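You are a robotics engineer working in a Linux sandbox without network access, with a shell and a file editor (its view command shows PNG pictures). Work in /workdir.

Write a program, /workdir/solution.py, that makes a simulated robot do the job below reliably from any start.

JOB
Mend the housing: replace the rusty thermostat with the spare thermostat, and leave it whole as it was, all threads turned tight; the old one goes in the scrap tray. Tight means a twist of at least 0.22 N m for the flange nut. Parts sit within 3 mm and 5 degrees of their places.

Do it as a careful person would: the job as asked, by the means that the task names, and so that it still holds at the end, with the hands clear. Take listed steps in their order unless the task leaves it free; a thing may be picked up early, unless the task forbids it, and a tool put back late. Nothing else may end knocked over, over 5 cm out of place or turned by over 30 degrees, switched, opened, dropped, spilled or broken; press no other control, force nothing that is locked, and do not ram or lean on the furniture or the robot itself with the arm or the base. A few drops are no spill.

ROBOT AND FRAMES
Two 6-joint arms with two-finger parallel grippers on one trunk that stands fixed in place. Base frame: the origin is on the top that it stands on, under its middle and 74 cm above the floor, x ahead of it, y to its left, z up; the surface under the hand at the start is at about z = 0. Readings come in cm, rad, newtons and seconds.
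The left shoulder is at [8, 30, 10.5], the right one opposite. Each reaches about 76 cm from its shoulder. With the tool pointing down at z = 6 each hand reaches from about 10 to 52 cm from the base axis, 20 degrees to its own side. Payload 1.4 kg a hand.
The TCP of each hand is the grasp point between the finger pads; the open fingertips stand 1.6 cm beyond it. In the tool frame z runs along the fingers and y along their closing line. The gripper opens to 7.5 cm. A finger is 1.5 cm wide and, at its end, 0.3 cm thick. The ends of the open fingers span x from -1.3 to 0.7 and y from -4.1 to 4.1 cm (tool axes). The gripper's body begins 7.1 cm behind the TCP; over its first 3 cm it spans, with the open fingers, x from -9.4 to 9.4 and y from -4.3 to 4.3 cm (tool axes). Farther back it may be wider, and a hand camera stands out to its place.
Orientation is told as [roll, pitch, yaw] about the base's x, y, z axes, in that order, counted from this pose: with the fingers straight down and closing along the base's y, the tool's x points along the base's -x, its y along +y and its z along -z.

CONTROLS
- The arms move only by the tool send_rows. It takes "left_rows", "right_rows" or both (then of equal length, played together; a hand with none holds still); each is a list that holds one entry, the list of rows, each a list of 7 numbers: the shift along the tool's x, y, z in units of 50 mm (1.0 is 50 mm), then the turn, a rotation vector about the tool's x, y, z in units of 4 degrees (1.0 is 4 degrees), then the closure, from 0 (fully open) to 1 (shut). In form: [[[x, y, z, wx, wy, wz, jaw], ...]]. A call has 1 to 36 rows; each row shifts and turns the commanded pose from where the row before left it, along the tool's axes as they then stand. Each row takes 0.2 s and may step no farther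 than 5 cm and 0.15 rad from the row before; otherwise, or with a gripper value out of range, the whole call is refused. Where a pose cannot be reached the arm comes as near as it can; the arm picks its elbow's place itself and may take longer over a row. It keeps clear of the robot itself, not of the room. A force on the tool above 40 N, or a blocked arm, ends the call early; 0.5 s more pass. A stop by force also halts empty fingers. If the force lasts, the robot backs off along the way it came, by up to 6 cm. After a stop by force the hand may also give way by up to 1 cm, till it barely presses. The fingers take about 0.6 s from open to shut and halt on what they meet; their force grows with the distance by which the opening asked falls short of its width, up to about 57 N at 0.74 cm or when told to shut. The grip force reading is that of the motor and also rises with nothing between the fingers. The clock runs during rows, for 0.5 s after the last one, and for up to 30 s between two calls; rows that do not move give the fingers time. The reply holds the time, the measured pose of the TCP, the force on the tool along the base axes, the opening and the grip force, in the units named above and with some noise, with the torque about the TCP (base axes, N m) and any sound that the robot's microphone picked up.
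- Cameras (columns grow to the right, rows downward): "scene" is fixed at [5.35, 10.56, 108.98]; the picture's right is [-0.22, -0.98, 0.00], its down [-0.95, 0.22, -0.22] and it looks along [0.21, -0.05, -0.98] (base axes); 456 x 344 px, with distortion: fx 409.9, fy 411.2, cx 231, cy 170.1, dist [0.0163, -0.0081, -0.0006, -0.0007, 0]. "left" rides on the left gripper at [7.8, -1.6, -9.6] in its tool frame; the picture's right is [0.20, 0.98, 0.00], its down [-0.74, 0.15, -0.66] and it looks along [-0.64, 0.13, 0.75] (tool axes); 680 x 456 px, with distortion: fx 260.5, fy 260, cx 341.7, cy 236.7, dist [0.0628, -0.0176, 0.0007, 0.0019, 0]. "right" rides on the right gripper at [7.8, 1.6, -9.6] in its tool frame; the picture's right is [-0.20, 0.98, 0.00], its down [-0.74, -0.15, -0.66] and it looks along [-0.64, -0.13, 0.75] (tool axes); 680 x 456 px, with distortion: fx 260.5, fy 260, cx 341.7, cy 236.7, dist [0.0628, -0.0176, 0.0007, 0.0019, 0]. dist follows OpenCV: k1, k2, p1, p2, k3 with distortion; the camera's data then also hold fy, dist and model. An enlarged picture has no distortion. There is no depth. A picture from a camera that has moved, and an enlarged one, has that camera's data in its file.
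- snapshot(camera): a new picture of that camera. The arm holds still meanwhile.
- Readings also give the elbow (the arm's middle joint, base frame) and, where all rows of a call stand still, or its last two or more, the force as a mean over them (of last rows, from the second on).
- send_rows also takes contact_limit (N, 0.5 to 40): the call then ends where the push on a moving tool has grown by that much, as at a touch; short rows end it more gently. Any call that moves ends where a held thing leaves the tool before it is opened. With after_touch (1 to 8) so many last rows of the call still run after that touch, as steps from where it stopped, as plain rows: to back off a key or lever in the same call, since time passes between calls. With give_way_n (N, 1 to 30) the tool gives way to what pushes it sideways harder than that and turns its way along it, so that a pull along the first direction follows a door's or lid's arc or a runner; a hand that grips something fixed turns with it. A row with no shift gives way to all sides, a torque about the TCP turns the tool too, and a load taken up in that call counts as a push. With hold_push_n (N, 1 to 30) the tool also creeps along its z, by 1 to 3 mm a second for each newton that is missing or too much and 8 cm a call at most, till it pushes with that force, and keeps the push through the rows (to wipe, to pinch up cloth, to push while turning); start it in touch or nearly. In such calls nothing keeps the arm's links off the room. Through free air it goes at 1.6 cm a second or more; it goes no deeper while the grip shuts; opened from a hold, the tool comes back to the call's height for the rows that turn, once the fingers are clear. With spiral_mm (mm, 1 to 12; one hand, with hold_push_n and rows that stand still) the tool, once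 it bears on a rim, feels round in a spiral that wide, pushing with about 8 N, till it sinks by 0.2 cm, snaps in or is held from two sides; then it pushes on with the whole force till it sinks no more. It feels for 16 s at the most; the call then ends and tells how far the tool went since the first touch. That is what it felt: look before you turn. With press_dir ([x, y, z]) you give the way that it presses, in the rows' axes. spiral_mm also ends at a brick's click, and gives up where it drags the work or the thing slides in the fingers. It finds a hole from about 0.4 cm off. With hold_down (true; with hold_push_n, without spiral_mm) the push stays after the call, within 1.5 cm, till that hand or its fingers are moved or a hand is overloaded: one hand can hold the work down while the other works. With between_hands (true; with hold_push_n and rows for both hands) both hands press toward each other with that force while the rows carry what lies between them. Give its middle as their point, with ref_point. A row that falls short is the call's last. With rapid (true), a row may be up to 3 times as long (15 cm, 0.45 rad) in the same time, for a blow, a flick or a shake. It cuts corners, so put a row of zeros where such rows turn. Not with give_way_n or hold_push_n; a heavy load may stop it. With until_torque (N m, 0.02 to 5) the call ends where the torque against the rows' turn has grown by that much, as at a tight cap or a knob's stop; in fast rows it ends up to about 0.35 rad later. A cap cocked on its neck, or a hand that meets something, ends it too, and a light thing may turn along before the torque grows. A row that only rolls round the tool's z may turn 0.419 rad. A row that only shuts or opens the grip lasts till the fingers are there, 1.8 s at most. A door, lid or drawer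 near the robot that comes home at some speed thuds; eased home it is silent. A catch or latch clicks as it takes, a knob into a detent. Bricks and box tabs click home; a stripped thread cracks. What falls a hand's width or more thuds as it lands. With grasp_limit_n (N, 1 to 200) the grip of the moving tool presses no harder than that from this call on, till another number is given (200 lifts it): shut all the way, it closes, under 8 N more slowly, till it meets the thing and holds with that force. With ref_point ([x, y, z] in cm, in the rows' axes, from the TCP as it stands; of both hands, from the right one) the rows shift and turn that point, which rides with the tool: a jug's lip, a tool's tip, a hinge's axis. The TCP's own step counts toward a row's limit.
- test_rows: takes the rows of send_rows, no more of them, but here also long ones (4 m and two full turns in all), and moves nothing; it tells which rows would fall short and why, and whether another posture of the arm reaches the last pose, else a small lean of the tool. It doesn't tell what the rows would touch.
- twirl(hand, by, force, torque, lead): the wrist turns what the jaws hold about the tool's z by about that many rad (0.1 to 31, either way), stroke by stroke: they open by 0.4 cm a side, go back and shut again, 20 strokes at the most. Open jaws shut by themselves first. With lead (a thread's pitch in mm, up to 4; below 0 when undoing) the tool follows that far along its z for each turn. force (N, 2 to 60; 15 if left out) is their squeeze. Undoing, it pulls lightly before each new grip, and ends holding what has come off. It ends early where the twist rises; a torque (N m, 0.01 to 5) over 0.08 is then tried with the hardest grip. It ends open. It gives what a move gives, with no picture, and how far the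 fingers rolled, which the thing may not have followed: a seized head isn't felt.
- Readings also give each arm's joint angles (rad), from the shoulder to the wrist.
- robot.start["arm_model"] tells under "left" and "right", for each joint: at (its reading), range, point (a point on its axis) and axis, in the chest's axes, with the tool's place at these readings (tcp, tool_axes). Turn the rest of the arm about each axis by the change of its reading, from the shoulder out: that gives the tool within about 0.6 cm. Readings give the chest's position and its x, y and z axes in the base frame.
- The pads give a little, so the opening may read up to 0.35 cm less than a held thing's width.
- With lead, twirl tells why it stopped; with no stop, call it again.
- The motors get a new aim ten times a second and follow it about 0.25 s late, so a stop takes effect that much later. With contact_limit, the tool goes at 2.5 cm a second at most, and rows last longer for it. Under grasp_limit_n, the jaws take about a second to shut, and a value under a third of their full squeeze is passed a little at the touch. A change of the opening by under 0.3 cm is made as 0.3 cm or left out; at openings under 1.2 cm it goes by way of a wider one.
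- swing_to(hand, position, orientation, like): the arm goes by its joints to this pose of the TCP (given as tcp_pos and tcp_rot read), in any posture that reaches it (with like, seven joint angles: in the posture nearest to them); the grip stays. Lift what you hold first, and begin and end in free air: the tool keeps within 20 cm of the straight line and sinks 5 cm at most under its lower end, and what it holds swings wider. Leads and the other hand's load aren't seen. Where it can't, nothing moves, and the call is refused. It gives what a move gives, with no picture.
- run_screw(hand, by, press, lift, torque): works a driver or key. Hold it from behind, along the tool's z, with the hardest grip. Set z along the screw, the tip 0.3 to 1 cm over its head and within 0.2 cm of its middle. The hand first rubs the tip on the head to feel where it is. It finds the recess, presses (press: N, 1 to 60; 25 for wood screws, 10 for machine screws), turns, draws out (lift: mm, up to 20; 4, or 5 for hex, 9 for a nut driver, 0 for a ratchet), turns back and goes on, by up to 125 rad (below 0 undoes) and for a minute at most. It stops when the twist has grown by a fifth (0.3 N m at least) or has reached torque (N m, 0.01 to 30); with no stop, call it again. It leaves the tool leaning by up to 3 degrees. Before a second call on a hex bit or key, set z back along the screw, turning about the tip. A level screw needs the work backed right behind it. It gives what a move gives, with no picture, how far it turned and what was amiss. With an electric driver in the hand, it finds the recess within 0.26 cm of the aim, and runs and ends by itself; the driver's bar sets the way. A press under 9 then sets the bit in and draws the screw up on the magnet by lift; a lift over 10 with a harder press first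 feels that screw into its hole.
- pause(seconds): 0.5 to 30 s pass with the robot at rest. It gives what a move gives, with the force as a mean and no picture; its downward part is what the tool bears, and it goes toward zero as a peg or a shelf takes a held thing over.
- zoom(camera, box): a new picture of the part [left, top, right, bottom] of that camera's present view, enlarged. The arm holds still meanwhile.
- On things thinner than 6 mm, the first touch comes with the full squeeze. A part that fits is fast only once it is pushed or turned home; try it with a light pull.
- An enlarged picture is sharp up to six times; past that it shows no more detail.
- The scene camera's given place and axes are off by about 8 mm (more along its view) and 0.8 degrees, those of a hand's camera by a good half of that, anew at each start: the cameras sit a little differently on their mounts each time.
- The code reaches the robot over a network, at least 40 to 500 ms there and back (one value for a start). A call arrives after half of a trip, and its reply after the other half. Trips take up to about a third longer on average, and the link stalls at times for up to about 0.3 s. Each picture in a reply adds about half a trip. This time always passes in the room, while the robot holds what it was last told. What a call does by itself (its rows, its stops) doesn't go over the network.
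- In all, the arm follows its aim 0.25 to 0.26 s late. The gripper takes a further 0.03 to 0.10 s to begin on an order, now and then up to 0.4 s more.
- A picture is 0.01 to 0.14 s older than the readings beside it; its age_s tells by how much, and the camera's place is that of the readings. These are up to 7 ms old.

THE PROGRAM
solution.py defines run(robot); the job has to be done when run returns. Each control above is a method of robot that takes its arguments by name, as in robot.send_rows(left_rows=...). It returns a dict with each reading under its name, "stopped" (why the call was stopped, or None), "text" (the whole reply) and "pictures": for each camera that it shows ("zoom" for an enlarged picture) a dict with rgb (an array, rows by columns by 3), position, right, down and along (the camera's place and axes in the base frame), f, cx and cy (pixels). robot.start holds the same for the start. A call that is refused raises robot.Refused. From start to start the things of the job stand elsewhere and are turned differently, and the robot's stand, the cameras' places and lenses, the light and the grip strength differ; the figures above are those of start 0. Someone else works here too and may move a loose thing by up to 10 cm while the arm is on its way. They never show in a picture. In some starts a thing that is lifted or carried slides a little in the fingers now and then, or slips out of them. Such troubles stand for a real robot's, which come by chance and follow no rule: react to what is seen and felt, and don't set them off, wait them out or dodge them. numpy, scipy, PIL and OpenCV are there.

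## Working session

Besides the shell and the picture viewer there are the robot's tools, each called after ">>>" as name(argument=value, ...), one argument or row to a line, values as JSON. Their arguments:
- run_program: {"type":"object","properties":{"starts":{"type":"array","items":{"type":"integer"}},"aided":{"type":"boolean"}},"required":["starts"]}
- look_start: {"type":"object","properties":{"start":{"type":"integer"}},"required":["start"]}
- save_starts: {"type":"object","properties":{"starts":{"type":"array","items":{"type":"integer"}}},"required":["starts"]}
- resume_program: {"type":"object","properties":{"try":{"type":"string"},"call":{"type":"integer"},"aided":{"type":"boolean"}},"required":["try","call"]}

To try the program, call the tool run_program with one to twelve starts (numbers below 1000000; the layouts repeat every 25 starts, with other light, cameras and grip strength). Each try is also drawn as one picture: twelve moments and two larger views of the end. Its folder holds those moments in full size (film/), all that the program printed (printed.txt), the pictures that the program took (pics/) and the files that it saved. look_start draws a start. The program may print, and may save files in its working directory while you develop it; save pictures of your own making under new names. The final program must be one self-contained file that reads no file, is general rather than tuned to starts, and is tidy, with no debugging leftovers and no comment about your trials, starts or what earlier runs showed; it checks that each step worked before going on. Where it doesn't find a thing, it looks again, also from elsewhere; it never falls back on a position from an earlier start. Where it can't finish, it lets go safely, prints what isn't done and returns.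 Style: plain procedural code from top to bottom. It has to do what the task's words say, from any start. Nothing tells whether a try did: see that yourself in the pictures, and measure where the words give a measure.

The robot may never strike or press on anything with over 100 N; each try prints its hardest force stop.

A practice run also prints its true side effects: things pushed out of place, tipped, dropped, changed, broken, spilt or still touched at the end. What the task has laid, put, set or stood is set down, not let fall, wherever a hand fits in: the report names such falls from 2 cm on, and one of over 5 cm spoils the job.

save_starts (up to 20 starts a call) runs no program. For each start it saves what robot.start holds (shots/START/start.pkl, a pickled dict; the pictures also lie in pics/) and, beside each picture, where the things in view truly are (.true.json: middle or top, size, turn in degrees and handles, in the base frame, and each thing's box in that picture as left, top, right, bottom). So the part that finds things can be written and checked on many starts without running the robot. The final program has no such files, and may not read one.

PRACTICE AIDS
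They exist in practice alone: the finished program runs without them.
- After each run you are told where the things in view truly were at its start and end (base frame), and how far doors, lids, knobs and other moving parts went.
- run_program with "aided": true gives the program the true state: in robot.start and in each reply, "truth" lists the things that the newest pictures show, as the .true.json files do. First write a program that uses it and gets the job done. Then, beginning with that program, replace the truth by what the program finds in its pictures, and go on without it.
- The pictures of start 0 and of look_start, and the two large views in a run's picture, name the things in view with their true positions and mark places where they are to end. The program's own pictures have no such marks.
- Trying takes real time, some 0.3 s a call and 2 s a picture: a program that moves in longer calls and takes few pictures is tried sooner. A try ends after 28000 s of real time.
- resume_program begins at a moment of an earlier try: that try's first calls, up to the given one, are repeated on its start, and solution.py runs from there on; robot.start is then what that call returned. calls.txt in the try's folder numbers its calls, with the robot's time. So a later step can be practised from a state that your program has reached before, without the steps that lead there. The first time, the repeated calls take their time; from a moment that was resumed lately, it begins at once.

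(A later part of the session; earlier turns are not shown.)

```bash
cd /workdir && cat src/f_spot.py src/g_carry.py
```

```text
# ---------------------------------------------------------------- searching the bench

CELL = .25
BENCH = np.stack(np.meshgrid(np.arange(6, 50, CELL), np.arange(-56, 56, CELL), [0.], indexing='ij'), -1)[:, :, 0]
# Ranges of log(red / green) and of log(blue / green), counted from the colour of the bench.
COLOURS = dict(bench=(-.13, .13, -.16, .1), blue=(-.6, 0, .17, .8), green=(-.8, -.22, -.45, .05),
               wood=(.22, .6, -.45, -.08), brass=(.15, .7, -1.6, -.35), rust=(.35, .9, -.6, 0),
               red=(.55, 2, -.4, .4), steel=(0, .28, .08, .4), any=(-9, 9, -9, 9))

bare = np.zeros(BENCH.shape[:2], bool)      # where the bench was seen to be free


def overview(hand):
    return enlarge(hand, (0, 0, *hand['lens']['rgb'].shape[1::-1]))


def from_above(hand, view, height, parts):
    """For each colour, where the picture shows it on a level plane at this height, clear of these parts."""
    camera, cells = hand['pose'] @ hand['mount'], BENCH + height * UP
    points = apply(inv(camera), cells)
    pixels = project(view, np.maximum(points, [-np.inf, -np.inf, .1]))
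    seen = (points[..., 2] > 3) & (pixels > 1).all(2) & (pixels < np.array(view['rgb'].shape[1::-1]) - 2).all(2)
    seen &= norm(BENCH - camera[:3, 3] * [1, 1, 0], axis=2) < 48
    for model, pose in parts:
        eye, rays = apply(inv(pose), camera[:3, 3]), (cells[seen] - camera[:3, 3]) @ pose[:3, :3]
        seen[seen] = np.min([entry(body, eye, rays, .15) for body in model if body['planes'] is not None], 0) > 1
    rgb = sample(cv2.GaussianBlur(view['rgb'].astype('f4'), (0, 0), .8) + 4, pixels * seen[..., None])
    chroma = np.log(rgb[..., [0, 2]] / rgb[..., 1:2])
    if 'bench colour' not in hand:
        hand['bench colour'] = np.median(chroma[seen], 0)
    u, v = np.moveaxis(chroma - hand['bench colour'], 2, 0)
    return {name: seen & (u > a) & (u < b) & (v > c) & (v < d) for name, (a, b, c, d) in COLOURS.items()}


def footprint(bodies, yaw, half):
    image = np.zeros((2 * half + 1, 2 * half + 1), 'u1')
    for body in bodies:
        corners = (apply(frame(yaw=yaw), body['points'])[:, 1::-1] / CELL + half).round().astype('i4')
        cv2.fillConvexPoly(image, cv2.convexHull(corners), 1)
    return image


def guesses(hand, view, names, height):
    """Upright poses at this height where the picture shows the colour and shape of a thing's first solid."""
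    thing = things[names[0]]
    colour, top = thing['model'][0]['colour'], thing['model'][0]['points'][:, 2].max()
    bodies = [body for body in thing['model'] if body['colour'] == colour and body['points'][:, 2].min() < top]
    maps = from_above(hand, view, height + top, hiding(names))
    key, yaws, scores = maps[colour].astype('f4'), range(0, 180, 10), []
    for yaw in yaws:
        inside = footprint(bodies, yaw, int(thing['radius'] / CELL) + 6)
        around = cv2.dilate(inside, np.ones((9, 9))) - cv2.dilate(inside, np.ones((3, 3)))
        scores.append((cv2.filter2D(key - maps['bench'], -1, inside.astype('f4'))
                       - cv2.filter2D(key, -1, around.astype('f4')) / 2) / inside.sum())
    best, turns, poses = np.max(scores, 0), np.argmax(scores, 0), []
    while len(poses) < 3 and best.max() > .12:
        cell = np.unravel_index(best.argmax(), best.shape)
        poses.append(frame(BENCH[cell] + height * UP, yaw=yaws[turns[cell]]))
        best[norm(BENCH - BENCH[cell], axis=2) < thing['radius'] + 1] = 0
    return poses


def spot(hand, view, name):
    """Look closely wherever an overview suggests a thing; give its pose, or None."""
    thing = things[name]
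    names = stack() if name == 'housing' else [name]
    sigma = spread(1.5, 1.5, 1, 2.5, 2.5, 8) if name == 'housing' else spread(.7, .7, .3, 1, 1, 10)
    for guess in (guess for height in thing['heights'] for guess in guesses(hand, view, names, height)):
        close = look(hand, apply(guess, thing['middle']), thing['radius'] + 2)
        pose, match = max((fit([shot(hand, close, names, pose_of(name))], guess @ frame(yaw=turn), sigma, 100)
                           for turn in range(0, thing['period'], thing['stride'])), key=lambda result: result[1])
        if match > .58:
            return pose


def lookouts(hand):
    """Poses from which the hand's camera covers its side of the bench."""
    inward = -np.sign(shoulder(hand)[1])
    return [round_shoulder(hand, bearing * inward, 22, 18, yaw * inward)
            for bearing, yaw in ((40, 45), (60, 90), (25, -10), (-30, 70))]


def viewpoints(hand, point):
    """Poses from which the hand's camera looks at this point of the bench."""
    offset = point[:2] - shoulder(hand)[:2]
    distance, poses = np.clip(norm(offset) - 4, 20, 30), []
    for aside in (0, 25, -25):
        bearing = heading(offset) + aside
        yaw = heading(offset - (distance - 8) * level(bearing)[:2])
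        poses.append(round_shoulder(hand, bearing, distance, 17, yaw))
    return [pose for pose in poses if reach_to_spare(hand, pose) > 0]


def find_housing(hand):
    """Find the housing, and from it where the hand truly is."""
    near = viewpoints(hand, pose_of('housing')[:3, 3]) if placed('housing') else []
    for pose in near + lookouts(hand):
        travel(hand, pose, 1)
        seen = spot(hand, overview(hand), 'housing')
        if seen is not None:
            if not placed('housing'):
                put('housing', frame(seen[:3, 3] * [1, 1, 0], yaw=yaw_of(seen)))
            learn_error(hand, pose_of('housing') @ inv(seen) @ hand['pose'])
            return
    raise Trouble(f"the {hand['name']} hand can't find the housing")


def look_for(hand, names):
    """Note the bare bench in the hand's view, and those of these things that it shows."""
    locate_hand(hand)
    view = overview(hand)
    bare[from_above(hand, view, 0, gripper(hand))['bench']] = True
    for name in names:
        pose = None if placed(name) else spot(hand, view, name)
        if pose is not None:
            put(name, pose)


def find(name):
    """Search for a lost thing, first round its last place and then all over the bench."""
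    last = pose_of(name)[:3, 3]
    order = sorted(hands.values(), key=lambda hand: norm(shoulder(hand) - last))
    tour = [(hand, pose) for hand in order for pose in viewpoints(hand, last) + lookouts(hand)]
    for hand, pose in tour:
        if not placed(name):
            travel(hand, pose, 1)
            look_for(hand, [name])
    if not placed(name):
        raise Trouble(f"the {name} can't be found")


def survey():
    """Find the housing with both hands, and map the bench."""
    wanted = ('gasket rest', 'spare thermostat', 'tray')
    for hand in hands.values():
        go_home(hand)
        for pose in lookouts(hand):
            if calibrate_camera(hand):
                break
            travel(hand, pose, 1)
    for hand in hands.values():
        find_housing(hand)
        for pose in lookouts(hand):
            travel(hand, pose, 1)
            look_for(hand, wanted)
    for name in wanted:
        find(name)


# ---------------------------------------------------------------- planning a carry

def pinches(x, z, yaw=0., cost=0.):
    """Grips whose fingertips reach down to the height z at x, leaning about their closing line, with their costs."""
    return [(cost + abs(lean) * .8,
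             tool_pose((x, 0, z + .7 * abs(np.sin(np.radians(lean)))), yaw, lean, yaw) @ frame((0, 0, -TIP)))
            for lean in (0, 10, -10, 20, -20, 30, -30)]


def on_housing(pose):
    return norm(pose[:2, 3] - pose_of('housing')[:2, 3]) < 6


def rise_at(name, pose):
    """How far a thing at this pose has to rise to be free."""
    return things[name]['rise'] if on_housing(pose) else .7


def workable(hand, name, pose, grip):
    """Whether the hand can take or leave a thing at this pose with this grip."""
    thing = things[name]
    if 'hand' in thing and on_housing(pose):
        return hand is thing['hand']
    if norm(pose[:2, 3] - shoulder(hand)[:2]) > 58:
        return False
    if min(reach_to_spare(hand, raised(pose @ grip, z)) for z in (rise_at(name, pose) + .5, 0)) < 1.5:
        return False
    points, fingers = obstacles(name), finger_model(thing['opening'])
    tall = points[points[:, 2] > (pose @ grip)[2, 3] - TIP + .3]
    return room(BODY, pose @ grip, points) > 1 and room(fingers, pose @ grip, tall) > (-.2 if on_housing(pose) else .8)


def takings(name, pose):
    """The ways to take a thing at this pose, as (cost, hand, the thing's pose turned by its symmetry, grip)."""
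    thing = things[name]
    return [(cost + norm(pose[:2, 3] - shoulder(hand)[:2]) / 2 + awkwardness(hand, start @ grip), hand, start, grip)
            for start in (pose @ frame(yaw=turn) for turn in range(0, 360, thing['period']))
            for hand in hands.values() for cost, grip in thing['grips'] if workable(hand, name, start, grip)]


def awkwardness(hand, pose):
    """A cost for turning the camera away from the housing, or the wrist far from its middle."""
    facing = heading(-pose[:3, 0])
    away = 0 if on_housing(pose) else abs(wrap(facing - heading(pose_of('housing')[:3, 3] - pose[:3, 3])))
    return away / 40 + abs(wrap(facing - heading(pose[:3, 3] - shoulder(hand)))) / 30


def easiest(name, ways, goals):
    """The cheapest way and goal that go together, as (hand, start, grip, goal); None if there is none."""
    pairs = [(cost + extra + awkwardness(hand, goal @ grip), i, k)
             for i, (cost, hand, _, grip) in enumerate(ways) for k, (extra, goal) in enumerate(goals)]
    for _, i, k in sorted(pairs)[:1500]:
        if workable(ways[i][1], name, goals[k][1], ways[i][3]):
            return (*ways[i][1:], goals[k][1])


def free_spots(name):
    """Points of the bench with room for a thing and the fingers, and a cost for those with little of it."""
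    clearance = cv2.distanceTransform(cv2.medianBlur(bare.astype('u1'), 5), cv2.DIST_L2, 5) * CELL
    points, spots = obstacles(name)[:, :2], []
    for point, clear in zip(BENCH[::6, ::6].reshape(-1, 3), clearance[::6, ::6].ravel()):
        gap = min(clear, norm(points - point[:2], axis=1).min()) - max(things[name]['span'] + 1.2, 4.2)
        if gap > 0 and 13 < point[0] < 33.5:
            spots.append((3 * max(0, 2.5 - gap), point))
    return spots


def bench_goals(name):
    """Places to park a thing, the near ones being cheapest. The nuts leave the best place to the elbow."""
    start = pose_of(name)
    kept = sorted(bench_goals('elbow'), key=lambda goal: goal[0])[:1] if name in NUTS else []
    return [(cost + norm(point[:2] - start[:2, 3]) + abs(turn) / 30, frame(point, yaw=yaw_of(start) + turn))
            for cost, point in free_spots(name) for turn in (0, 40, -40, 80, -80)
            if all(norm(point - place[:3, 3]) > things['elbow']['span'] + 4.5 for _, place in kept)]


def plan_carry(name, goals):
    """(hand, start, grip, goal, whether it is the last goal): straight there, or to a stopover on the bench."""
    thing = things[name]
    if thing['on'] in hands:
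        ways = [(0, hands[thing['on']], pose_of(name), inv(thing['pose']))]
    else:
        ways = takings(name, pose_of(name))
    plan = easiest(name, ways, goals)
    if plan:
        return (*plan, True)
    spots = sorted(free_spots(name), key=lambda spot: spot[0] + max(norm(spot[1] - shoulder(hand))
                                                                    for hand in hands.values()))
    for _, point in spots[:48:4]:
        stops = [(0, frame(point, yaw=yaw)) for yaw in range(0, 360, 45)]
        while plan := easiest(name, ways, stops):
            if easiest(name, takings(name, plan[3]), goals):
                return (*plan, False)
            stops = [stop for stop in stops if stop[1] is not plan[3]]
    raise Trouble(f'the {name} or its place is out of reach')


# ---------------------------------------------------------------- picking and placing

def lose(name, why):
    put(name, pose_of(name))
    things[name]['lost'] = True
    raise Mishap(f'the {name} {why}')


def sight(hand, name):
    """Measure the hand, and a thing that it doesn't hold."""
    locate_hand(hand)
    if things[name]['on'] == 'housing':
        return measure(hand, name, spread(.1, .1, .08, .7, .7, 4))
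    return measure(hand, name, spread(.6, .6, .3, .7, .7, 6))


def check_load(hand, name):
    """Make sure that the hand has the thing, and measure how it lies in the fingers."""
    if abs(hand['width'] - things[name]['width']) > .4:
        raise Mishap(f"the fingers don't have the {name}")
    if not any(measure(hand, name, spread(.3, .05, .3, 1.5, 6, 2) * wide, hand['pose'][:3, :3]) for wide in (1, 3)):
        raise Mishap(f"the {name} isn't seen in the fingers")


def pick(hand, name, grip):
    """Take a thing and lift it free."""
    thing = things[name]
    over = 2.4 if thing['on'] == 'housing' else max(thing['top'] + 1.2 + TIP - grip[2, 3], 5.5 + TIP - grip[2, 3])
    set_jaws(hand, thing['opening'])
    travel(hand, aloft(hand, pose_of(name) @ grip, (pose_of(name) @ grip)[2, 3] + over))
    for height in (1.5, 0, 0):
        if not sight(hand, name) and thing['on'] != 'housing':
            lose(name, "isn't where it was")
        move(hand, raised(pose_of(name) @ grip, height), .12, .7)
    if miss(hand['pose'], pose_of(name) @ grip) > .4:
        raise Mishap(f"the fingers don't get round the {name}")
    start = pose_of(name)
    set_jaws(hand, 0, thing['force'])
    put(name, start, hand['name'])
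    move(hand, raised(hand['pose'], rise_at(name, start) + .3), .3, .4)
    check_load(hand, name)


def carried_to(name, pose):
    """The pose of the hand that brings its load to this pose."""
    return pose @ inv(things[name]['pose'])


def press_down(hand, target):
    """Aim below a pose until something bears the hand, then ease off."""
    for depth in (.6, 1.1, 1.6):
        follow(hand, line(hand['pose'], raised(target, -depth), .2))
        if hand['pose'][2, 3] - target[2, 3] + depth > .35:
            break
    follow(hand, [raised(hand['pose'], -.05)])


def withdraw(hand, height):
    """Lift the hand straight up."""
    follow(hand, line(hand['pose'], aloft(hand, hand['pose'], hand['pose'][2, 3] + height), .8))


def let_go(hand, name, on=None):
    put(name, pose_of(name), on)
    set_jaws(hand, things[name]['opening'])
    withdraw(hand, 2.4)


def check_place(hand, name, goal, base):
    """Make sure that the base for a thing is still there, or the bench still bare; give the goal as it now is."""
    if base:
        before = pose_of(base)
        if not sight(hand, base):
            lose(base, "isn't where it was")
        return pose_of(base) @ inv(before) @ goal
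    locate_hand(hand)
    maps = from_above(hand, overview(hand), 0, hiding(()))
    taken = cv2.erode((maps['any'] & ~maps['bench']).astype('u1'), np.ones((4, 4))) > 0
    near = norm(BENCH - goal[:3, 3], axis=2) < things[name]['span'] + 1
    if (taken & near).any():
        bare[near] = False
        raise Mishap(f'the place for the {name} is taken')
    return goal


def set_down(hand, name, goal, base):
    """Stand the held thing on the bench, or on its base."""
    over = carried_to(name, goal)
    travel(hand, aloft(hand, over, over[2, 3] + 5.3 - goal[2, 3]))
    goal = check_place(hand, name, goal, base)
    for height in (1.2, .5):
        check_load(hand, name)
        move(hand, carried_to(name, raised(goal, height)), .2)
    press_down(hand, carried_to(name, goal))
    let_go(hand, name)
    if not sight(hand, name):
        lose(name, "didn't stay where it was put")


def offset_from(name, goal):
    """How far a thing is from a pose: sideways, in height, and in degrees."""
    gap = gap_between(goal, pose_of(name))
    return norm(gap[:2]), gap[2], np.degrees(norm(gap[3:]))


def line_up(hand, name, pose):
    """Bring the held thing to a pose in free air, measuring both the hand and the thing."""
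    for _ in range(4):
        locate_hand(hand)
        check_load(hand, name)
        aside, above, turned = offset_from(name, pose)
        if aside + turned * .03 < .09 and abs(above) < .15:
            break
        move(hand, carried_to(name, pose), .07, .5)


def insert(hand, name, goal):
    """Lower the held thing over its studs or into its bore, and try again where it catches."""
    rise = things[name]['rise']
    travel(hand, carried_to(name, raised(goal, rise + .5)))
    for _ in range(5):
        line_up(hand, name, raised(goal, rise))
        for height in (max(rise - 1, 0), 0):
            follow(hand, line(hand['pose'], carried_to(name, raised(goal, height - .3)), .15))
            locate_hand(hand)
            check_load(hand, name)
            if offset_from(name, goal)[1] > height + .2:
                break
        else:
            return
        move(hand, raised(hand['pose'], rise + .2 - offset_from(name, goal)[1]), .3, .4)
    raise Mishap(f"the {name} doesn't go into its place")


def seat(hand, name, goal):
    """Put the held thing in its place on the housing and check that it sits there."""
    insert(hand, name, goal)
    let_go(hand, name, 'housing')
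    seen = sight(hand, name)
    aside, above, turned = offset_from(name, goal)
    if not seen or aside > .25 or above > .2 or turned > 4:
        raise Mishap(f"the {name} doesn't sit in its place")


def bring(name, goals, base=None, finish=seat):
    """Carry a thing to the bench or onto a base; goals gives its possible poses there, with their costs."""
    for _ in range(4):
        for each in (name, base):
            if not placed(each):
                find(each)
        if things[name]['on'] not in hands:
            hand, start, grip, _, _ = plan_carry(name, goals(name))
            put(name, start, things[name]['on'])
            pick(hand, name, grip)
        hand, _, _, goal, last = plan_carry(name, goals(name))
        if last and base == 'housing':
            return finish(hand, name, goal)
        set_down(hand, name, goal, base if last else None)
        if last:
            return
    raise Mishap(f"the {name} doesn't get to its place")
```

```bash
cd /workdir && cat src/h_nut.py src/y_main.py tools/dev.py
```

```text
# ---------------------------------------------------------------- the nuts

NUT_OPEN = 2.           # the jaws' opening between two strokes
PITCH = .125
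NUT_FREE = STUD_TOP - .27       # an undone nut rests on the stud's tip at this height
NUT_GRIP = frame((.2, 0, .27 + TIP), TOOL_DOWN)
TIGHT = .36             # N m as read, well over what the job asks for


def stud(name, height, yaw=0.):
    """The pose of a nut on its stud; yaw is counted in the base frame."""
    return frame(apply(pose_of('housing'), (0, things[name]['side'] * STUD_Y, height)), yaw=yaw)


def choose_strokes(name):
    """Note the hand, and the sixth of a turn through which it has most room to work this nut."""
    solids, points, options = BODY + finger_model(NUT_OPEN), obstacles(*NUTS), []
    points = points[(points[:, 2] > NUT_SEAT + .2) & (norm(points[:, :2] - stud(name, 0)[:2, 3], axis=1) > .6)]
    outward = yaw_of(pose_of('housing')) + 90 * things[name]['side']
    for hand in hands.values():
        for first in outward + np.arange(-94, 35, 2):
            spare = min(reach_to_spare(hand, stud(name, z, yaw) @ NUT_GRIP)
                        for z in (NUT_SEAT, NUT_FREE + 1.2) for yaw in (first, first + 60))
            if spare > 2:
                gaps = [room(solids, stud(name, NUT_SEAT, yaw) @ NUT_GRIP, points) for yaw in first + np.arange(0, 61, 10)]
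                merit = np.minimum(gaps, .6).mean() + .05 * min(spare, 4) - abs(first + 30 - outward) / 1000
                options.append((merit, hand['name'], first))
    if not options:
        raise Trouble(f'neither hand reaches the {name}')
    things[name].update(hand=hands[max(options)[1]], first=max(options)[2])


def height_of(name):
    return pose_of(name)[2, 3]


def view_nut(hand, name):
    """Measure the hand and the nut, from the end of the stroke where the pipe doesn't hide it."""
    nut = things[name]
    set_jaws(hand, NUT_OPEN)
    step_to(hand, stud(name, height_of(name), nut['first'] + 60 * (nut['side'] < 0)) @ NUT_GRIP)
    locate_hand(hand)
    if not any(measure(hand, name, spread(.05, .05, rise, 1, 1, 15)) for rise in (.1, .3)):
        lose(name, "isn't on its stud")


def reach_nut(hand, name):
    """Bring the open fingers down round a nut that is on its stud."""
    nut = things[name]
    over, round_it = (stud(name, z, nut['first'] + 30 - 15 * nut['side']) @ NUT_GRIP
                      for z in (NUT_FREE + .9, height_of(name)))
    set_jaws(hand, NUT_OPEN + .3)
    travel(hand, over)
    locate_hand(hand)
    trim(hand, over, .1)
    follow(hand, line(hand['pose'], round_it, .4))
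    if hand['pose'][2, 3] > round_it[2, 3] + .35:
        raise Mishap(f"the fingers don't get round the {name}")
    view_nut(hand, name)


def turn_nut(hand, name, end, step=7.6, push=0., **options):
    """Grip the nut and turn it until the hand has this yaw; tell whether it got there without a stop."""
    height, begin = height_of(name), end + wrap(heading(-hand['pose'][:3, 0]) - end)
    yaws = np.linspace(begin, end, max(1, int(round(abs(end - begin) / step))) + 1)[1:]
    done = follow(hand, [stud(name, height - push, yaw) @ NUT_GRIP for yaw in yaws], 0, **options)
    turned = wrap(heading(-hand['pose'][:3, 0]) - begin)
    put(name, stud(name, min(height + PITCH * turned / 360, NUT_FREE), begin + turned), 'housing')
    if hand['width'] < 1:
        raise Mishap(f"the fingers don't have the {name}")
    return done


def stroke(hand, name, way, **options):
    """Go back with open jaws to a pair of flats, and turn the nut: way is 1 to undo it, -1 to do it up."""
    end = things[name]['first'] + 30 + 30 * way
    begin = end - way * ((way * (end - yaw_of(pose_of(name))) - 5) % 60 + 5)
    grip = stud(name, height_of(name), begin) @ NUT_GRIP
    set_jaws(hand, NUT_OPEN)
    step_to(hand, grip)
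    note_sag(hand, grip, .3)
    trim(hand, grip, .2)
    return turn_nut(hand, name, end, **options)


def lifts_off(hand, name):
    """Pull lightly on the gripped nut; if it comes, the hand holds it from now on."""
    pose, gripping = pose_of(name), hand['pose']
    follow(hand, line(gripping, raised(gripping, .8), .2))
    if hand['pose'][2, 3] - gripping[2, 3] > .4:
        put(name, hand['pose'] @ inv(gripping) @ pose, hand['name'])
        return True
    follow(hand, [gripping])
    return False


def undo_nut(name):
    """Unscrew a nut, lift it off and park it on the bench."""
    if things[name]['on'] == 'housing':
        choose_strokes(name)
        hand = things[name]['hand']
        reach_nut(hand, name)
        for count in range(1, 80):
            stroke(hand, name, 1)
            if height_of(name) > NUT_FREE - .04 and lifts_off(hand, name):
                break
            if count % 6 == 1:
                view_nut(hand, name)
        else:
            raise Trouble(f"the {name} doesn't come off")
        check_load(hand, name)
    bring(name, bench_goals)


def stud_goal(name):
    return [(0, stud(name, NUT_FREE, things[name]['first'] + 60))]


def start_thread(hand, name, goal):
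    """Set the held nut on its stud and turn it until a pull no longer lifts it."""
    for _ in range(4):
        insert(hand, name, goal)
        set_jaws(hand, 0)
        put(name, pose_of(name), 'housing')
        turn_nut(hand, name, things[name]['first'], 4, .3)
        for _ in range(3):
            stroke(hand, name, -1, push=.3)
        if not lifts_off(hand, name):
            return
    raise Mishap(f"the {name} doesn't take the thread")


def wind_up(hand, name):
    """Twist the gripped nut harder by small steps; tell whether it resists with the wanted twist."""
    first = things[name]['first']
    for yaw in np.arange(first + wrap(heading(-hand['pose'][:3, 0]) - first) - 1, first - 4, -1):
        turn_nut(hand, name, yaw)
        if hand['torque'][2] > TIGHT:
            return True
    return False


def tighten(hand, name):
    """Do the nut up, slowly near its seat, until it is tight."""
    for count in range(1, 80):
        near = height_of(name) < NUT_SEAT + .18
        if not stroke(hand, name, -1, step=2.5 if near else 7.6, until_torque=.15) and wind_up(hand, name):
            view_nut(hand, name)
            withdraw(hand, 2.4)
            if height_of(name) > NUT_SEAT + .2:
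                raise Trouble(f'the {name} binds above its seat')
            return
        if count % 6 == 0:
            view_nut(hand, name)
    raise Trouble(f"the {name} doesn't come tight")


def refit_nut(name):
    """Put a nut back on its stud and tighten it."""
    hand = things[name]['hand']
    if things[name]['on'] == 'housing':
        reach_nut(hand, name)
    else:
        bring(name, stud_goal, 'housing', start_thread)
    tighten(hand, name)


# ---------------------------------------------------------------- the job

NUTS = ('right nut', 'left nut')


def add_thing(name, model, seat=None, period=360, stride=180, heights=(0,), **handling):
    """Note a thing, with its seat on the housing if it starts there.

    period is its symmetry in degrees; a search tries its yaw in strides, at these heights. handling gives its
    grips, its width in the jaws, their opening and force, and how far it has to rise from its seat to be free.
    """
    points = surface_points(model)
    middle = (points.max(0) + points.min(0)) / 2
    things[name] = dict(model=model, pose=EYE if seat is None else seat, on=None if seat is None else 'housing',
                        lost=seat is None, period=period, stride=stride, heights=heights, points=points,
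                        middle=middle, radius=norm(points - middle, axis=1).max(), top=points[:, 2].max(),
                        span=norm(points[:, :2], axis=1).max(), **handling)


def begin(robot):
    link.update(robot=robot, working=None)
    for name in ('right', 'left'):
        hands[name] = new_hand(name, robot.start)
    take_in(robot.start)
    bare[:] = False
    add_thing('housing', HOUSING)
    add_thing('gasket rest', REST, period=180)
    add_thing('tray', TRAY, period=180)
    add_thing('gasket', GASKET, frame((0, 0, DECK_Z)), stride=90, heights=(REST_TOP, 0),
              grips=[grip for yaw, way in ((0, 1), (180, -1))
                     for grip in pinches(4.5 * way, -.25, yaw) + pinches(-4.7 * way, -.25, yaw, 8)],
              width=2.1, opening=3.4, force=12, rise=STUD_TOP - DECK_Z + .25)
    add_thing('elbow', ELBOW, frame((0, 0, DECK_Z + GASKET_THICK)), grips=pinches(0, 1.15),
              width=5.35, opening=6.4, force=50, rise=STUD_TOP - DECK_Z - GASKET_THICK + .25)
    for name, side in zip(NUTS, (-1, 1)):
        add_thing(name, NUT, frame((0, side * STUD_Y, NUT_SEAT)), 60, 30, grips=[(0, NUT_GRIP)],
                  width=1.25, opening=2.8, force=40, rise=.5, side=side)
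    bridge = dict(period=180, stride=30, grips=pinches(0, 3.65), width=.95, opening=2.4, force=30,
                  rise=DECK_Z - THERMOSTAT_SEAT + .3)
    add_thing('spare thermostat', thermostat_model('steel', 'brass'), **bridge)
    add_thing('old thermostat', thermostat_model('rust', 'rust'), frame((0, 0, THERMOSTAT_SEAT), yaw=90), **bridge)


def rest_goals(name):
    return [(0, pose_of('gasket rest') @ frame((0, 0, REST_TOP), yaw=yaw)) for yaw in (0, 180)]


def tray_goals(name):
    return [(abs(x) * 2, pose_of('tray') @ frame((x, 0, TRAY_FLOOR), yaw=yaw))
            for x in (0, 2, -2) for yaw in range(0, 360, 20)]


def seat_goals(name):
    height, yaws = {'spare thermostat': (THERMOSTAT_SEAT, (90, -90)), 'gasket': (DECK_Z, (0, 180)),
                    'elbow': (DECK_Z + GASKET_THICK, (0,))}[name]
    return [(abs(yaw), pose_of('housing') @ frame((0, 0, height), yaw=yaw)) for yaw in yaws]


def recover():
    """After a mishap, let go of what isn't properly held and lift the hand clear."""
    hand = hands.get(link['working'])
    if hand is None:
        return
    load = load_of(hand)
    if load:
        try:
            check_load(hand, load)
        except Mishap:
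            put(load, pose_of(load))
            things[load]['lost'] = True
    if not load_of(hand):
        set_jaws(hand, min(max(hand['width'] + .8, NUT_OPEN), FULL_WIDTH))
    withdraw(hand, 3)


def persist(step, *arguments):
    """Do a step, going on from where it stands after each mishap."""
    for attempt in range(6):
        try:
            if attempt:
                recover()
            return step(*arguments)
        except Mishap as mishap:
            print('Trying again:', mishap)
    raise Trouble('it went wrong too often')


def clear_away():
    """Set down whatever is still held, and take both hands clear."""
    for hand in hands.values():
        try:
            if load_of(hand):
                persist(bring, load_of(hand), bench_goals)
            go_home(hand)
        except Trouble as trouble:
            print(f"The {hand['name']} hand stays where it is: {trouble}.")


STEPS = [('find the housing and the parts', survey),
         ('take off the right nut', undo_nut, 'right nut'),
         ('take off the left nut', undo_nut, 'left nut'),
         ('take off the elbow', bring, 'elbow', bench_goals),
         ('lay the gasket on its rest', bring, 'gasket', rest_goals, 'gasket rest'),
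         ('put the old thermostat in the tray', bring, 'old thermostat', tray_goals, 'tray'),
         ('fit the spare thermostat', bring, 'spare thermostat', seat_goals, 'housing'),
         ('fit the gasket', bring, 'gasket', seat_goals, 'housing'),
         ('fit the elbow', bring, 'elbow', seat_goals, 'housing'),
         ('fit and tighten the left nut', refit_nut, 'left nut'),
         ('fit and tighten the right nut', refit_nut, 'right nut'),
         ('check that the left nut is still tight', refit_nut, 'left nut')]


def run(robot):
    begin(robot)
    for index, (_, *step) in enumerate(STEPS):
        try:
            persist(*step)
        except (Trouble, robot.Refused) as trouble:
            print(f"Stopping: {trouble}. Not done: {'; '.join(text for text, *_ in STEPS[index:])}.")
            break
    else:
        print('The thermostat is replaced and both nuts are tight.')
    clear_away()


# ================= development only =================
import pickle as _pk, time as _tm, traceback as _tb
np.set_printoptions(precision=2, suppress=True, linewidth=170)
say = print
def print(*a, **k):
    with open('log.txt', 'a') as f: say('%4d %4.0f' % (_N['call'], _N['t']), *a, file=f, **k)
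    if str(a[0]).startswith(('Trying', 'Stopping', 'The ')): say('%d t%.0f' % (_N['call'], _N['t']), *a)
_N = dict(fit=0, pic=0, call=-1, t=0); _M = [0]; RESUME = None; LAST = 99
def wrapped(f):
    old = globals()[f.__name__]
    return lambda *a, **k: f(old, *a, **k)
@wrapped
def take_in(old, r):
    _N['call'] += 1; _N['t'] = r['t']
    if r.get('stopped') or 'out of reach' in r['text']: print('STOP', r['stopped'], [l for l in r['text'].split('\n') if 'reach' in l])
    for l in r['text'].split('\n'):
        if any(w in l.lower() for w in ('sound', 'heard', 'thud', 'click', 'crack')): print('SOUND', l)
    return old(r)
@wrapped
def measure(old, hand, name, sigma, axes=None):
    b = pose_of(name); ok = old(hand, name, sigma, axes); g = gap_between(b, pose_of(name))
    print('  meas', name, ok, 'f%d m%.2f' % (_N['fit'], _M[0]), g[:3], np.degrees(g[3:]).round(1), '->', rel(pose_of(name))); return ok
@wrapped
def locate_hand(old, hand):
    b = hand['pose']; n = _N['fit']; ok = old(hand); g = gap_between(b, hand['pose'])
    if n != _N['fit']: print('  loc', hand['name'], ok, 'f%d m%.2f' % (_N['fit'], _M[0]), g[:3], np.degrees(g[3:]).round(1))
    return ok
def _state():
    return dict(hands={n: {k: v for k, v in h.items() if k != 'lens'} for n, h in hands.items()}, working=link['working'],
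                things={n: {k: (v['name'] if k == 'hand' else v) for k, v in t.items() if k in KEEP} for n, t in things.items()})
KEEP = ('pose', 'on', 'lost', 'first', 'hand', 'bias')
@wrapped
def enlarge(old, hand, box):
    view = old(hand, box); _N['pic'] += 1; _N['call'] += 1; view['id'] = _N['pic']
    _pk.dump(dict(view={k: v for k, v in view.items() if k != 'rgb'}, png=cv2.imencode('.jpg', view['rgb'], [1, 95])[1], hand=hand['name'], **_state()), open('p%03d.pkl' % _N['pic'], 'wb'))
    return view
@wrapped
def fit(old, shots, pose, sigma, starts=60):
    out, match = old(shots, pose, sigma, starts); _N['fit'] += 1; _M[0] = match
    for k, (view, camera, parts, others) in enumerate(shots):
        im = (255 * (view['rgb'] / 255.) ** .75).astype('u1')
        P, _ = outline(view, [(m, inv(camera) @ out @ p) for m, p in parts], [(m, inv(camera) @ p) for m, p in others], 6)
        for u, v in project(view, P): cv2.circle(im, (int(u * 16), int(v * 16)), 12, (255, 0, 0), -1, cv2.LINE_AA, 4)
        cv2.putText(im, 'f%d p%s m%.2f' % (_N['fit'], view.get('id'), match), (4, 34), 0, .7, (255, 255, 0), 2)
        cv2.imwrite('f%03d%s.jpg' % (_N['fit'], 'abcdefgh'[k] if k else ''), im[..., ::-1], [1, 80])
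    return out, match
def rel(pose, base=None):
    p = inv(pose_of('housing') if base is None else base) @ pose
    return '%s yaw %.1f tilt %.1f' % (p[:3, 3], yaw_of(p), tilt_of(p))
def show(hand, tag=''):
    print(tag, hand['name'][0], rel(hand['pose'] @ frame(axes=TOOL_DOWN)), 'F', hand['force'].round(1), 'T', hand['torque'], 'w', hand['width'])
def checkpoint(tag):
    _pk.dump(dict(_state(), bare=np.packbits(bare), step=_N.get('step'), N=dict(_N), lens={n: dict(h['lens'], rgb=h['lens']['rgb'].shape) for n, h in hands.items()}), open('s%04d.pkl' % _N['call'], 'wb'))
    print('CHECK', tag)
def restore(robot, path):
    global new_hand, take_in
    d = _pk.load(open(path, 'rb')); keep = take_in
    new_hand = lambda n, s: dict(d['hands'][n], lens=dict(d['lens'][n], rgb=np.zeros(d['lens'][n]['rgb'], 'u1'))); take_in = lambda r: r
    begin(robot); take_in = keep
    for n, t in d['things'].items(): things[n].update({k: hands[v] if k == 'hand' else v for k, v in t.items()})
    bare[:] = np.unpackbits(d['bare'])[:bare.size].reshape(bare.shape); link['working'] = d['working']; _N.update(d['N'])
    return d['step']
@wrapped
def spot(old, hand, view, name):
    n = _N['fit']; p = old(hand, view, name)
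    if _N['fit'] > n: print('spot', name, 'f%d-%d' % (n + 1, _N['fit']), None if p is None else (p[:3, 3], round(yaw_of(p))))
    return p
@wrapped
def plan_carry(old, name, goals):
    t = _tm.process_time(); p = old(name, goals)
    print('plan', name, p[0]['name'], 'tool', rel(p[1] @ p[2] @ frame(axes=TOOL_DOWN)), 'goal', p[3][:3, 3], round(yaw_of(p[3])), p[4], '%.1fs' % (_tm.process_time() - t)); return p
@wrapped
def turn_nut(old, hand, name, end, *a, **k):
    try: return old(hand, name, end, *a, **k)
    finally: show(hand, 'turn to %.0f z%.2f' % (end - yaw_of(pose_of('housing')), height_of(name)))
def _traced(fname, check=False):
    old = globals()[fname]
    def new(hand, *a, **k):
        if check: checkpoint(fname)
        r = old(hand, *a, **k); show(hand, fname + (' %s' % r if r is not None else '')); return r
    globals()[fname] = new
for _f in ('press_down', 'let_go', 'lifts_off', 'line_up', 'travel', 'move'): _traced(_f)
for _f in ('pick', 'insert', 'tighten', 'set_down'): _traced(_f, True)
@wrapped
def persist(old, step, *a):
    checkpoint('STEP %s %s' % (step.__name__, a[:1])); _N['step'] += 0
    r = old(step, *a); _N['step'] += 1; return r
_run = run
def run(robot):
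    global begin
    try:
        _N['step'] = restore(robot, RESUME) if RESUME else 0
        if RESUME: begin = lambda r: None
        STEPS[:] = STEPS[_N['step']:LAST + 1]
        _run(robot)
    except Exception:
        print(_tb.format_exc()); say(_tb.format_exc()[-400:])
```

```bash
cd /workdir && ls runs | tail -15; grep -n "elbow" runs/022_start119/log.txt | head -70
```

```text
021_start10
021_start13
021_start15
021_start18
021_start2
021_start7
022_start100
022_start102
022_start104
022_start107
022_start109
022_start113
022_start115
022_start119
023_start100
165: 391  563 CHECK STEP bring ('elbow',)
166: 391  563 plan elbow right tool [-0.    0.    9.65] yaw -0.0 tilt 0.0 goal [18. -8.  0.] 3 True 0.4s
170: 396  572   meas elbow True f66 m0.81 [-0.01 -0.01  0.03] [-0.1  0.1  0. ] -> [-0.01 -0.01  6.93] yaw 0.0 tilt 0.1
173: 399  574   meas elbow True f68 m0.82 [-0.   -0.    0.01] [-0.  -0.1 -0. ] -> [-0.01 -0.01  6.93] yaw -0.0 tilt 0.2
176: 402  577   meas elbow True f70 m0.85 [-0.01 -0.01  0.01] [-0.  -0.  -0.1] -> [-0.03 -0.02  6.94] yaw -0.1 tilt 0.2
179: 407  583   meas elbow True f71 m0.87 [-0.01  0.03 -0.06] [0.  0.1 0.2] -> [ 0.03 -0.    9.34] yaw -0.2 tilt 0.5
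181: 407  583 plan elbow right tool [ 0.03  0.03 12.1 ] yaw -0.3 tilt 0.7 goal [18. -8.  0.] 3 True 0.0s
185: 412  588   meas elbow True f73 m0.89 [ 0.01  0.   -0.  ] [-0. -0. -0.] -> [-15.37  -2.24   5.28] yaw -0.6 tilt 0.2
187: 414  591   meas elbow True f74 m0.88 [-0.02  0.    0.06] [-0.  -0.1  0.1] -> [-15.51  -2.29   1.22] yaw -0.2 tilt 0.7
192: 421  598   meas elbow True f76 m0.77 [-0.02 -0.08  0.04] [0.  0.1 0.1] -> [-15.57  -2.37   0.08] yaw 0.0 tilt 0.3
362: 656  872 CHECK STEP bring ('elbow',)
363: 656  872 plan elbow right tool [-15.56  -2.36   2.83] yaw 0.0 tilt 0.3 goal [33.31 -4.83  6.9 ] 3 True 0.1s
367: 661  879   meas elbow False f158 m0.08 [0. 0. 0.] [0. 0. 0.] -> [-15.57  -2.37   0.08] yaw 0.0 tilt 0.3
368: 661  879 Trying again: the elbow isn't where it was
371: 668  886 spot elbow f160-161 (array([ 12.37, -12.74,   0.2 ]), -1)
372: 668  886 plan elbow right tool [-21.38  -6.64   2.95] yaw -4.6 tilt 0.1 goal [33.31 -4.83  6.9 ] 3 True 0.1s
376: 673  893   meas elbow True f163 m0.82 [-0.01  0.01 -0.12] [-0.2  0.2 -0. ] -> [-21.38  -6.64   0.07] yaw -4.7 tilt 0.3
379: 677  898   meas elbow True f165 m0.76 [-0.06 -0.02  0.04] [-0.   0.2 -0. ] -> [-21.45  -6.65   0.12] yaw -4.7 tilt 0.5
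382: 680  900   meas elbow True f167 m0.82 [-0.02  0.04 -0.02] [ 0. -0. -0.] -> [-21.47  -6.62   0.09] yaw -4.8 tilt 0.4
385: 685  906   meas elbow True f168 m0.88 [0.04 0.14 0.06] [ 0.  -0.2  0. ] -> [-21.47  -6.54   0.96] yaw -5.0 tilt 0.2
387: 685  906 plan elbow right tool [-21.32  -6.54   3.76] yaw -5.1 tilt 0.0 goal [33.31 -4.83  6.9 ] 3 True 0.0s
391: 689  911   meas elbow True f170 m0.85 [0.03 0.02 0.01] [ 0.1 -0.1 -0. ] -> [0.24 0.07 9.43] yaw -0.1 tilt 0.9
394: 695  916   meas elbow True f172 m0.88 [-0.   -0.01 -0.  ] [-0.  0.  0.] -> [-0.07 -0.03  9.19] yaw 0.1 tilt 0.6
397: 698  920   meas elbow True f174 m0.89 [ 0.  0. -0.] [ 0.  0. -0.] -> [ 0.01 -0.1   8.16] yaw -0.0 tilt 0.0
399: 701  924   meas elbow True f176 m0.83 [-0.02 -0.01 -0.03] [-0.   0.2 -0.1] -> [-0.   -0.09  6.91] yaw -0.1 tilt 0.0
403: 705  928   meas elbow True f178 m0.82 [-0.   -0.01  0.01] [-0.3  0.2 -0. ] -> [-0.01 -0.1   6.92] yaw -0.1 tilt 0.0
```

```bash
cd /workdir && for s in 100 102 104 107 109 113 115 119; do echo == $s; grep -n -A7 "CHECK pick" runs/022_start$s/log.txt | grep -m1 "meas elbow"; grep -n "meas elbow" runs/022_start$s/log.txt | head -5 | cut -c1-200; done
```

```text
== 100
170- 399  585   meas elbow True f65 m0.77 [0.   0.01 0.02] [ 0.   0.2 -0. ] -> [0.   0.01 6.92] yaw -0.0 tilt 0.2
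170: 399  585   meas elbow True f65 m0.77 [0.   0.01 0.02] [ 0.   0.2 -0. ] -> [0.   0.01 6.92] yaw -0.0 tilt 0.2
173: 402  587   meas elbow True f67 m0.80 [-0.01 -0.    0.01] [-0.  0. -0.] -> [-0.01  0.01  6.94] yaw -0.0 tilt 0.2
176: 405  590   meas elbow True f69 m0.86 [-0.01 -0.01  0.01] [-0. -0. -0.] -> [-0.03  0.    6.95] yaw -0.1 tilt 0.2
179: 410  597   meas elbow True f70 m0.81 [0.   0.04 0.04] [ 0.  -0.1 -0.1] -> [0.01 0.02 9.48] yaw -0.4 tilt 0.9
186: 415  602   meas elbow True f72 m0.85 [-0. -0. -0.] [-0. -0. -0.] -> [-14.73  -4.36   5.42] yaw -0.5 tilt 0.6
== 102
167- 393  605   meas elbow True f63 m0.80 [-0.02  0.    0.02] [ 0.1  0.2 -0. ] -> [-0.02  0.    6.92] yaw -0.0 tilt 0.2
167: 393  605   meas elbow True f63 m0.80 [-0.02  0.    0.02] [ 0.1  0.2 -0. ] -> [-0.02  0.    6.92] yaw -0.0 tilt 0.2
170: 396  608   meas elbow True f65 m0.80 [-0.02 -0.01  0.03] [-0.1  0.  -0.1] -> [-0.04 -0.01  6.95] yaw -0.1 tilt 0.3
173: 399  610   meas elbow True f67 m0.85 [ 0.01 -0.   -0.01] [ 0.  -0.1  0. ] -> [-0.03 -0.01  6.94] yaw -0.1 tilt 0.2
176: 404  618   meas elbow True f68 m0.79 [-0.02 -0.02  0.05] [ 0.  -0.1  0.1] -> [-0.02 -0.05  9.54] yaw 0.0 tilt 0.0
183: 409  624   meas elbow True f70 m0.84 [ 0. -0.  0.] [-0.  -0.1 -0. ] -> [-16.06   0.85   5.34] yaw -0.0 tilt 0.2
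== 104
167- 393  549   meas elbow True f63 m0.80 [-0.02  0.    0.02] [ 0.1  0.2 -0. ] -> [-0.02  0.    6.92] yaw -0.0 tilt 0.2
167: 393  549   meas elbow True f63 m0.80 [-0.02  0.    0.02] [ 0.1  0.2 -0. ] -> [-0.02  0.    6.92] yaw -0.0 tilt 0.2
170: 399  553   meas elbow True f65 m0.83 [-0.04 -0.01  0.03] [-0. -0.  0.] -> [-0.06 -0.01  6.95] yaw 0.0 tilt 0.2
173: 402  556   meas elbow True f67 m0.88 [ 0.01 -0.   -0.  ] [ 0.  -0.1 -0. ] -> [-0.04 -0.01  6.95] yaw -0.0 tilt 0.1
176: 409  564   meas elbow True f68 m0.89 [-0.02 -0.04  0.02] [ 0.2 -0.2  0.1] -> [0.07 0.04 9.52] yaw 0.3 tilt 1.0
182: 414  568   meas elbow True f70 m0.86 [-0.   -0.   -0.01] [ 0.   0.1 -0.1] -> [-14.27  -7.76   5.25] yaw -39.7 tilt 0.5
== 107
166- 395  658   meas elbow True f62 m0.76 [-0.05 -0.02  0.03] [-0.   0.2 -0. ] -> [-0.05 -0.02  6.93] yaw -0.0 tilt 0.2
166: 395  658   meas elbow True f62 m0.76 [-0.05 -0.02  0.03] [-0.   0.2 -0. ] -> [-0.05 -0.02  6.93] yaw -0.0 tilt 0.2
169: 402  666   meas elbow True f64 m0.78 [0.03 0.03 0.01] [ 0.1 -0.1  0. ] -> [-0.02  0.    6.93] yaw -0.0 tilt 0.2
172: 406  670   meas elbow True f66 m0.81 [-0.01 -0.    0.01] [ 0. -0.  0.] -> [-0.03  0.    6.94] yaw -0.0 tilt 0.1
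175: 410  677   meas elbow True f67 m0.78 [ 0.04  0.01 -0.02] [-0.   0.1  0. ] -> [0.01 0.02 9.23] yaw -0.1 tilt 0.0
182: 416  684   meas elbow True f69 m0.82 [0.01 0.   0.  ] [-0.  -0.1 -0. ] -> [-14.28  -0.02   5.2 ] yaw 0.0 tilt 0.0
== 109
168- 389  523   meas elbow True f66 m0.75 [-0.02  0.01  0.03] [ 0.1  0.2 -0.1] -> [-0.01  0.01  6.93] yaw -0.1 tilt 0.2
168: 389  523   meas elbow True f66 m0.75 [-0.02  0.01  0.03] [ 0.1  0.2 -0.1] -> [-0.01  0.01  6.93] yaw -0.1 tilt 0.2
171: 393  526   meas elbow True f68 m0.81 [ 0.   -0.    0.01] [-0. -0. -0.] -> [-0.01  0.01  6.94] yaw -0.1 tilt 0.2
174: 396  528   meas elbow True f70 m0.84 [-0.01  0.01 -0.  ] [-0. -0.  0.] -> [-0.03  0.02  6.94] yaw -0.0 tilt 0.1
177: 401  534   meas elbow True f71 m0.81 [-0.01 -0.04  0.01] [-0.1  0.  -0.2] -> [ 0.04 -0.04  9.43] yaw -0.3 tilt 0.0
183: 406  538   meas elbow True f73 m0.81 [-0.   -0.    0.01] [-0. -0. -0.] -> [-14.8    0.15   5.37] yaw -0.2 tilt 0.3
== 113
165- 382  572   meas elbow True f62 m0.82 [-0.02  0.    0.03] [ 0.   0.2 -0. ] -> [-0.02  0.    6.93] yaw -0.0 tilt 0.2
165: 382  572   meas elbow True f62 m0.82 [-0.02  0.    0.03] [ 0.   0.2 -0. ] -> [-0.02  0.    6.93] yaw -0.0 tilt 0.2
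168: 385  575   meas elbow True f64 m0.83 [-0.01 -0.    0.02] [ 0. -0. -0.] -> [-0.03 -0.    6.95] yaw -0.1 tilt 0.2
171: 390  579   meas elbow True f66 m0.87 [-0.   -0.01  0.01] [-0.1 -0.   0. ] -> [-0.03 -0.01  6.95] yaw -0.1 tilt 0.1
174: 395  586   meas elbow True f67 m0.86 [ 0.01 -0.07 -0.03] [ 0.  -0.   0.3] -> [ 0.   -0.07  9.53] yaw 0.3 tilt 0.0
180: 400  591   meas elbow True f69 m0.89 [ 0.  0. -0.] [0. 0. 0.] -> [-15.17   7.09   5.29] yaw 0.3 tilt 0.0
== 115
187- 562  700   meas elbow True f74 m0.80 [-0.   -0.    0.03] [ 0.2 -0.  -0.3] -> [-0.   -0.    6.93] yaw -0.3 tilt 0.2
187: 562  700   meas elbow True f74 m0.80 [-0.   -0.    0.03] [ 0.2 -0.  -0.3] -> [-0.   -0.    6.93] yaw -0.3 tilt 0.2
190: 571  707   meas elbow True f76 m0.82 [-0.02 -0.01 -0.01] [-0.1  0.2  0.1] -> [-0.03 -0.01  6.92] yaw -0.1 tilt 0.3
193: 574  709   meas elbow True f78 m0.85 [-0.    0.    0.01] [-0.   0.1  0. ] -> [-0.03 -0.01  6.93] yaw -0.1 tilt 0.3
196: 581  717   meas elbow True f79 m0.83 [ 0.04 -0.02 -0.01] [ 0.   0.1 -0.3] -> [-0.12 -0.15  9.39] yaw -0.5 tilt 0.7
202: 586  722   meas elbow True f81 m0.84 [0. 0. 0.] [-0.  -0.1  0. ] -> [-15.45   7.16   5.28] yaw -0.8 tilt 0.0
== 119
170- 396  572   meas elbow True f66 m0.81 [-0.01 -0.01  0.03] [-0.1  0.1  0. ] -> [-0.01 -0.01  6.93] yaw 0.0 tilt 0.1
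170: 396  572   meas elbow True f66 m0.81 [-0.01 -0.01  0.03] [-0.1  0.1  0. ] -> [-0.01 -0.01  6.93] yaw 0.0 tilt 0.1
173: 399  574   meas elbow True f68 m0.82 [-0.   -0.    0.01] [-0.  -0.1 -0. ] -> [-0.01 -0.01  6.93] yaw -0.0 tilt 0.2
176: 402  577   meas elbow True f70 m0.85 [-0.01 -0.01  0.01] [-0.  -0.  -0.1] -> [-0.03 -0.02  6.94] yaw -0.1 tilt 0.2
179: 407  583   meas elbow True f71 m0.87 [-0.01  0.03 -0.06] [0.  0.1 0.2] -> [ 0.03 -0.    9.34] yaw -0.2 tilt 0.5
185: 412  588   meas elbow True f73 m0.89 [ 0.01  0.   -0.  ] [-0. -0. -0.] -> [-15.37  -2.24   5.28] yaw -0.6 tilt 0.2
```

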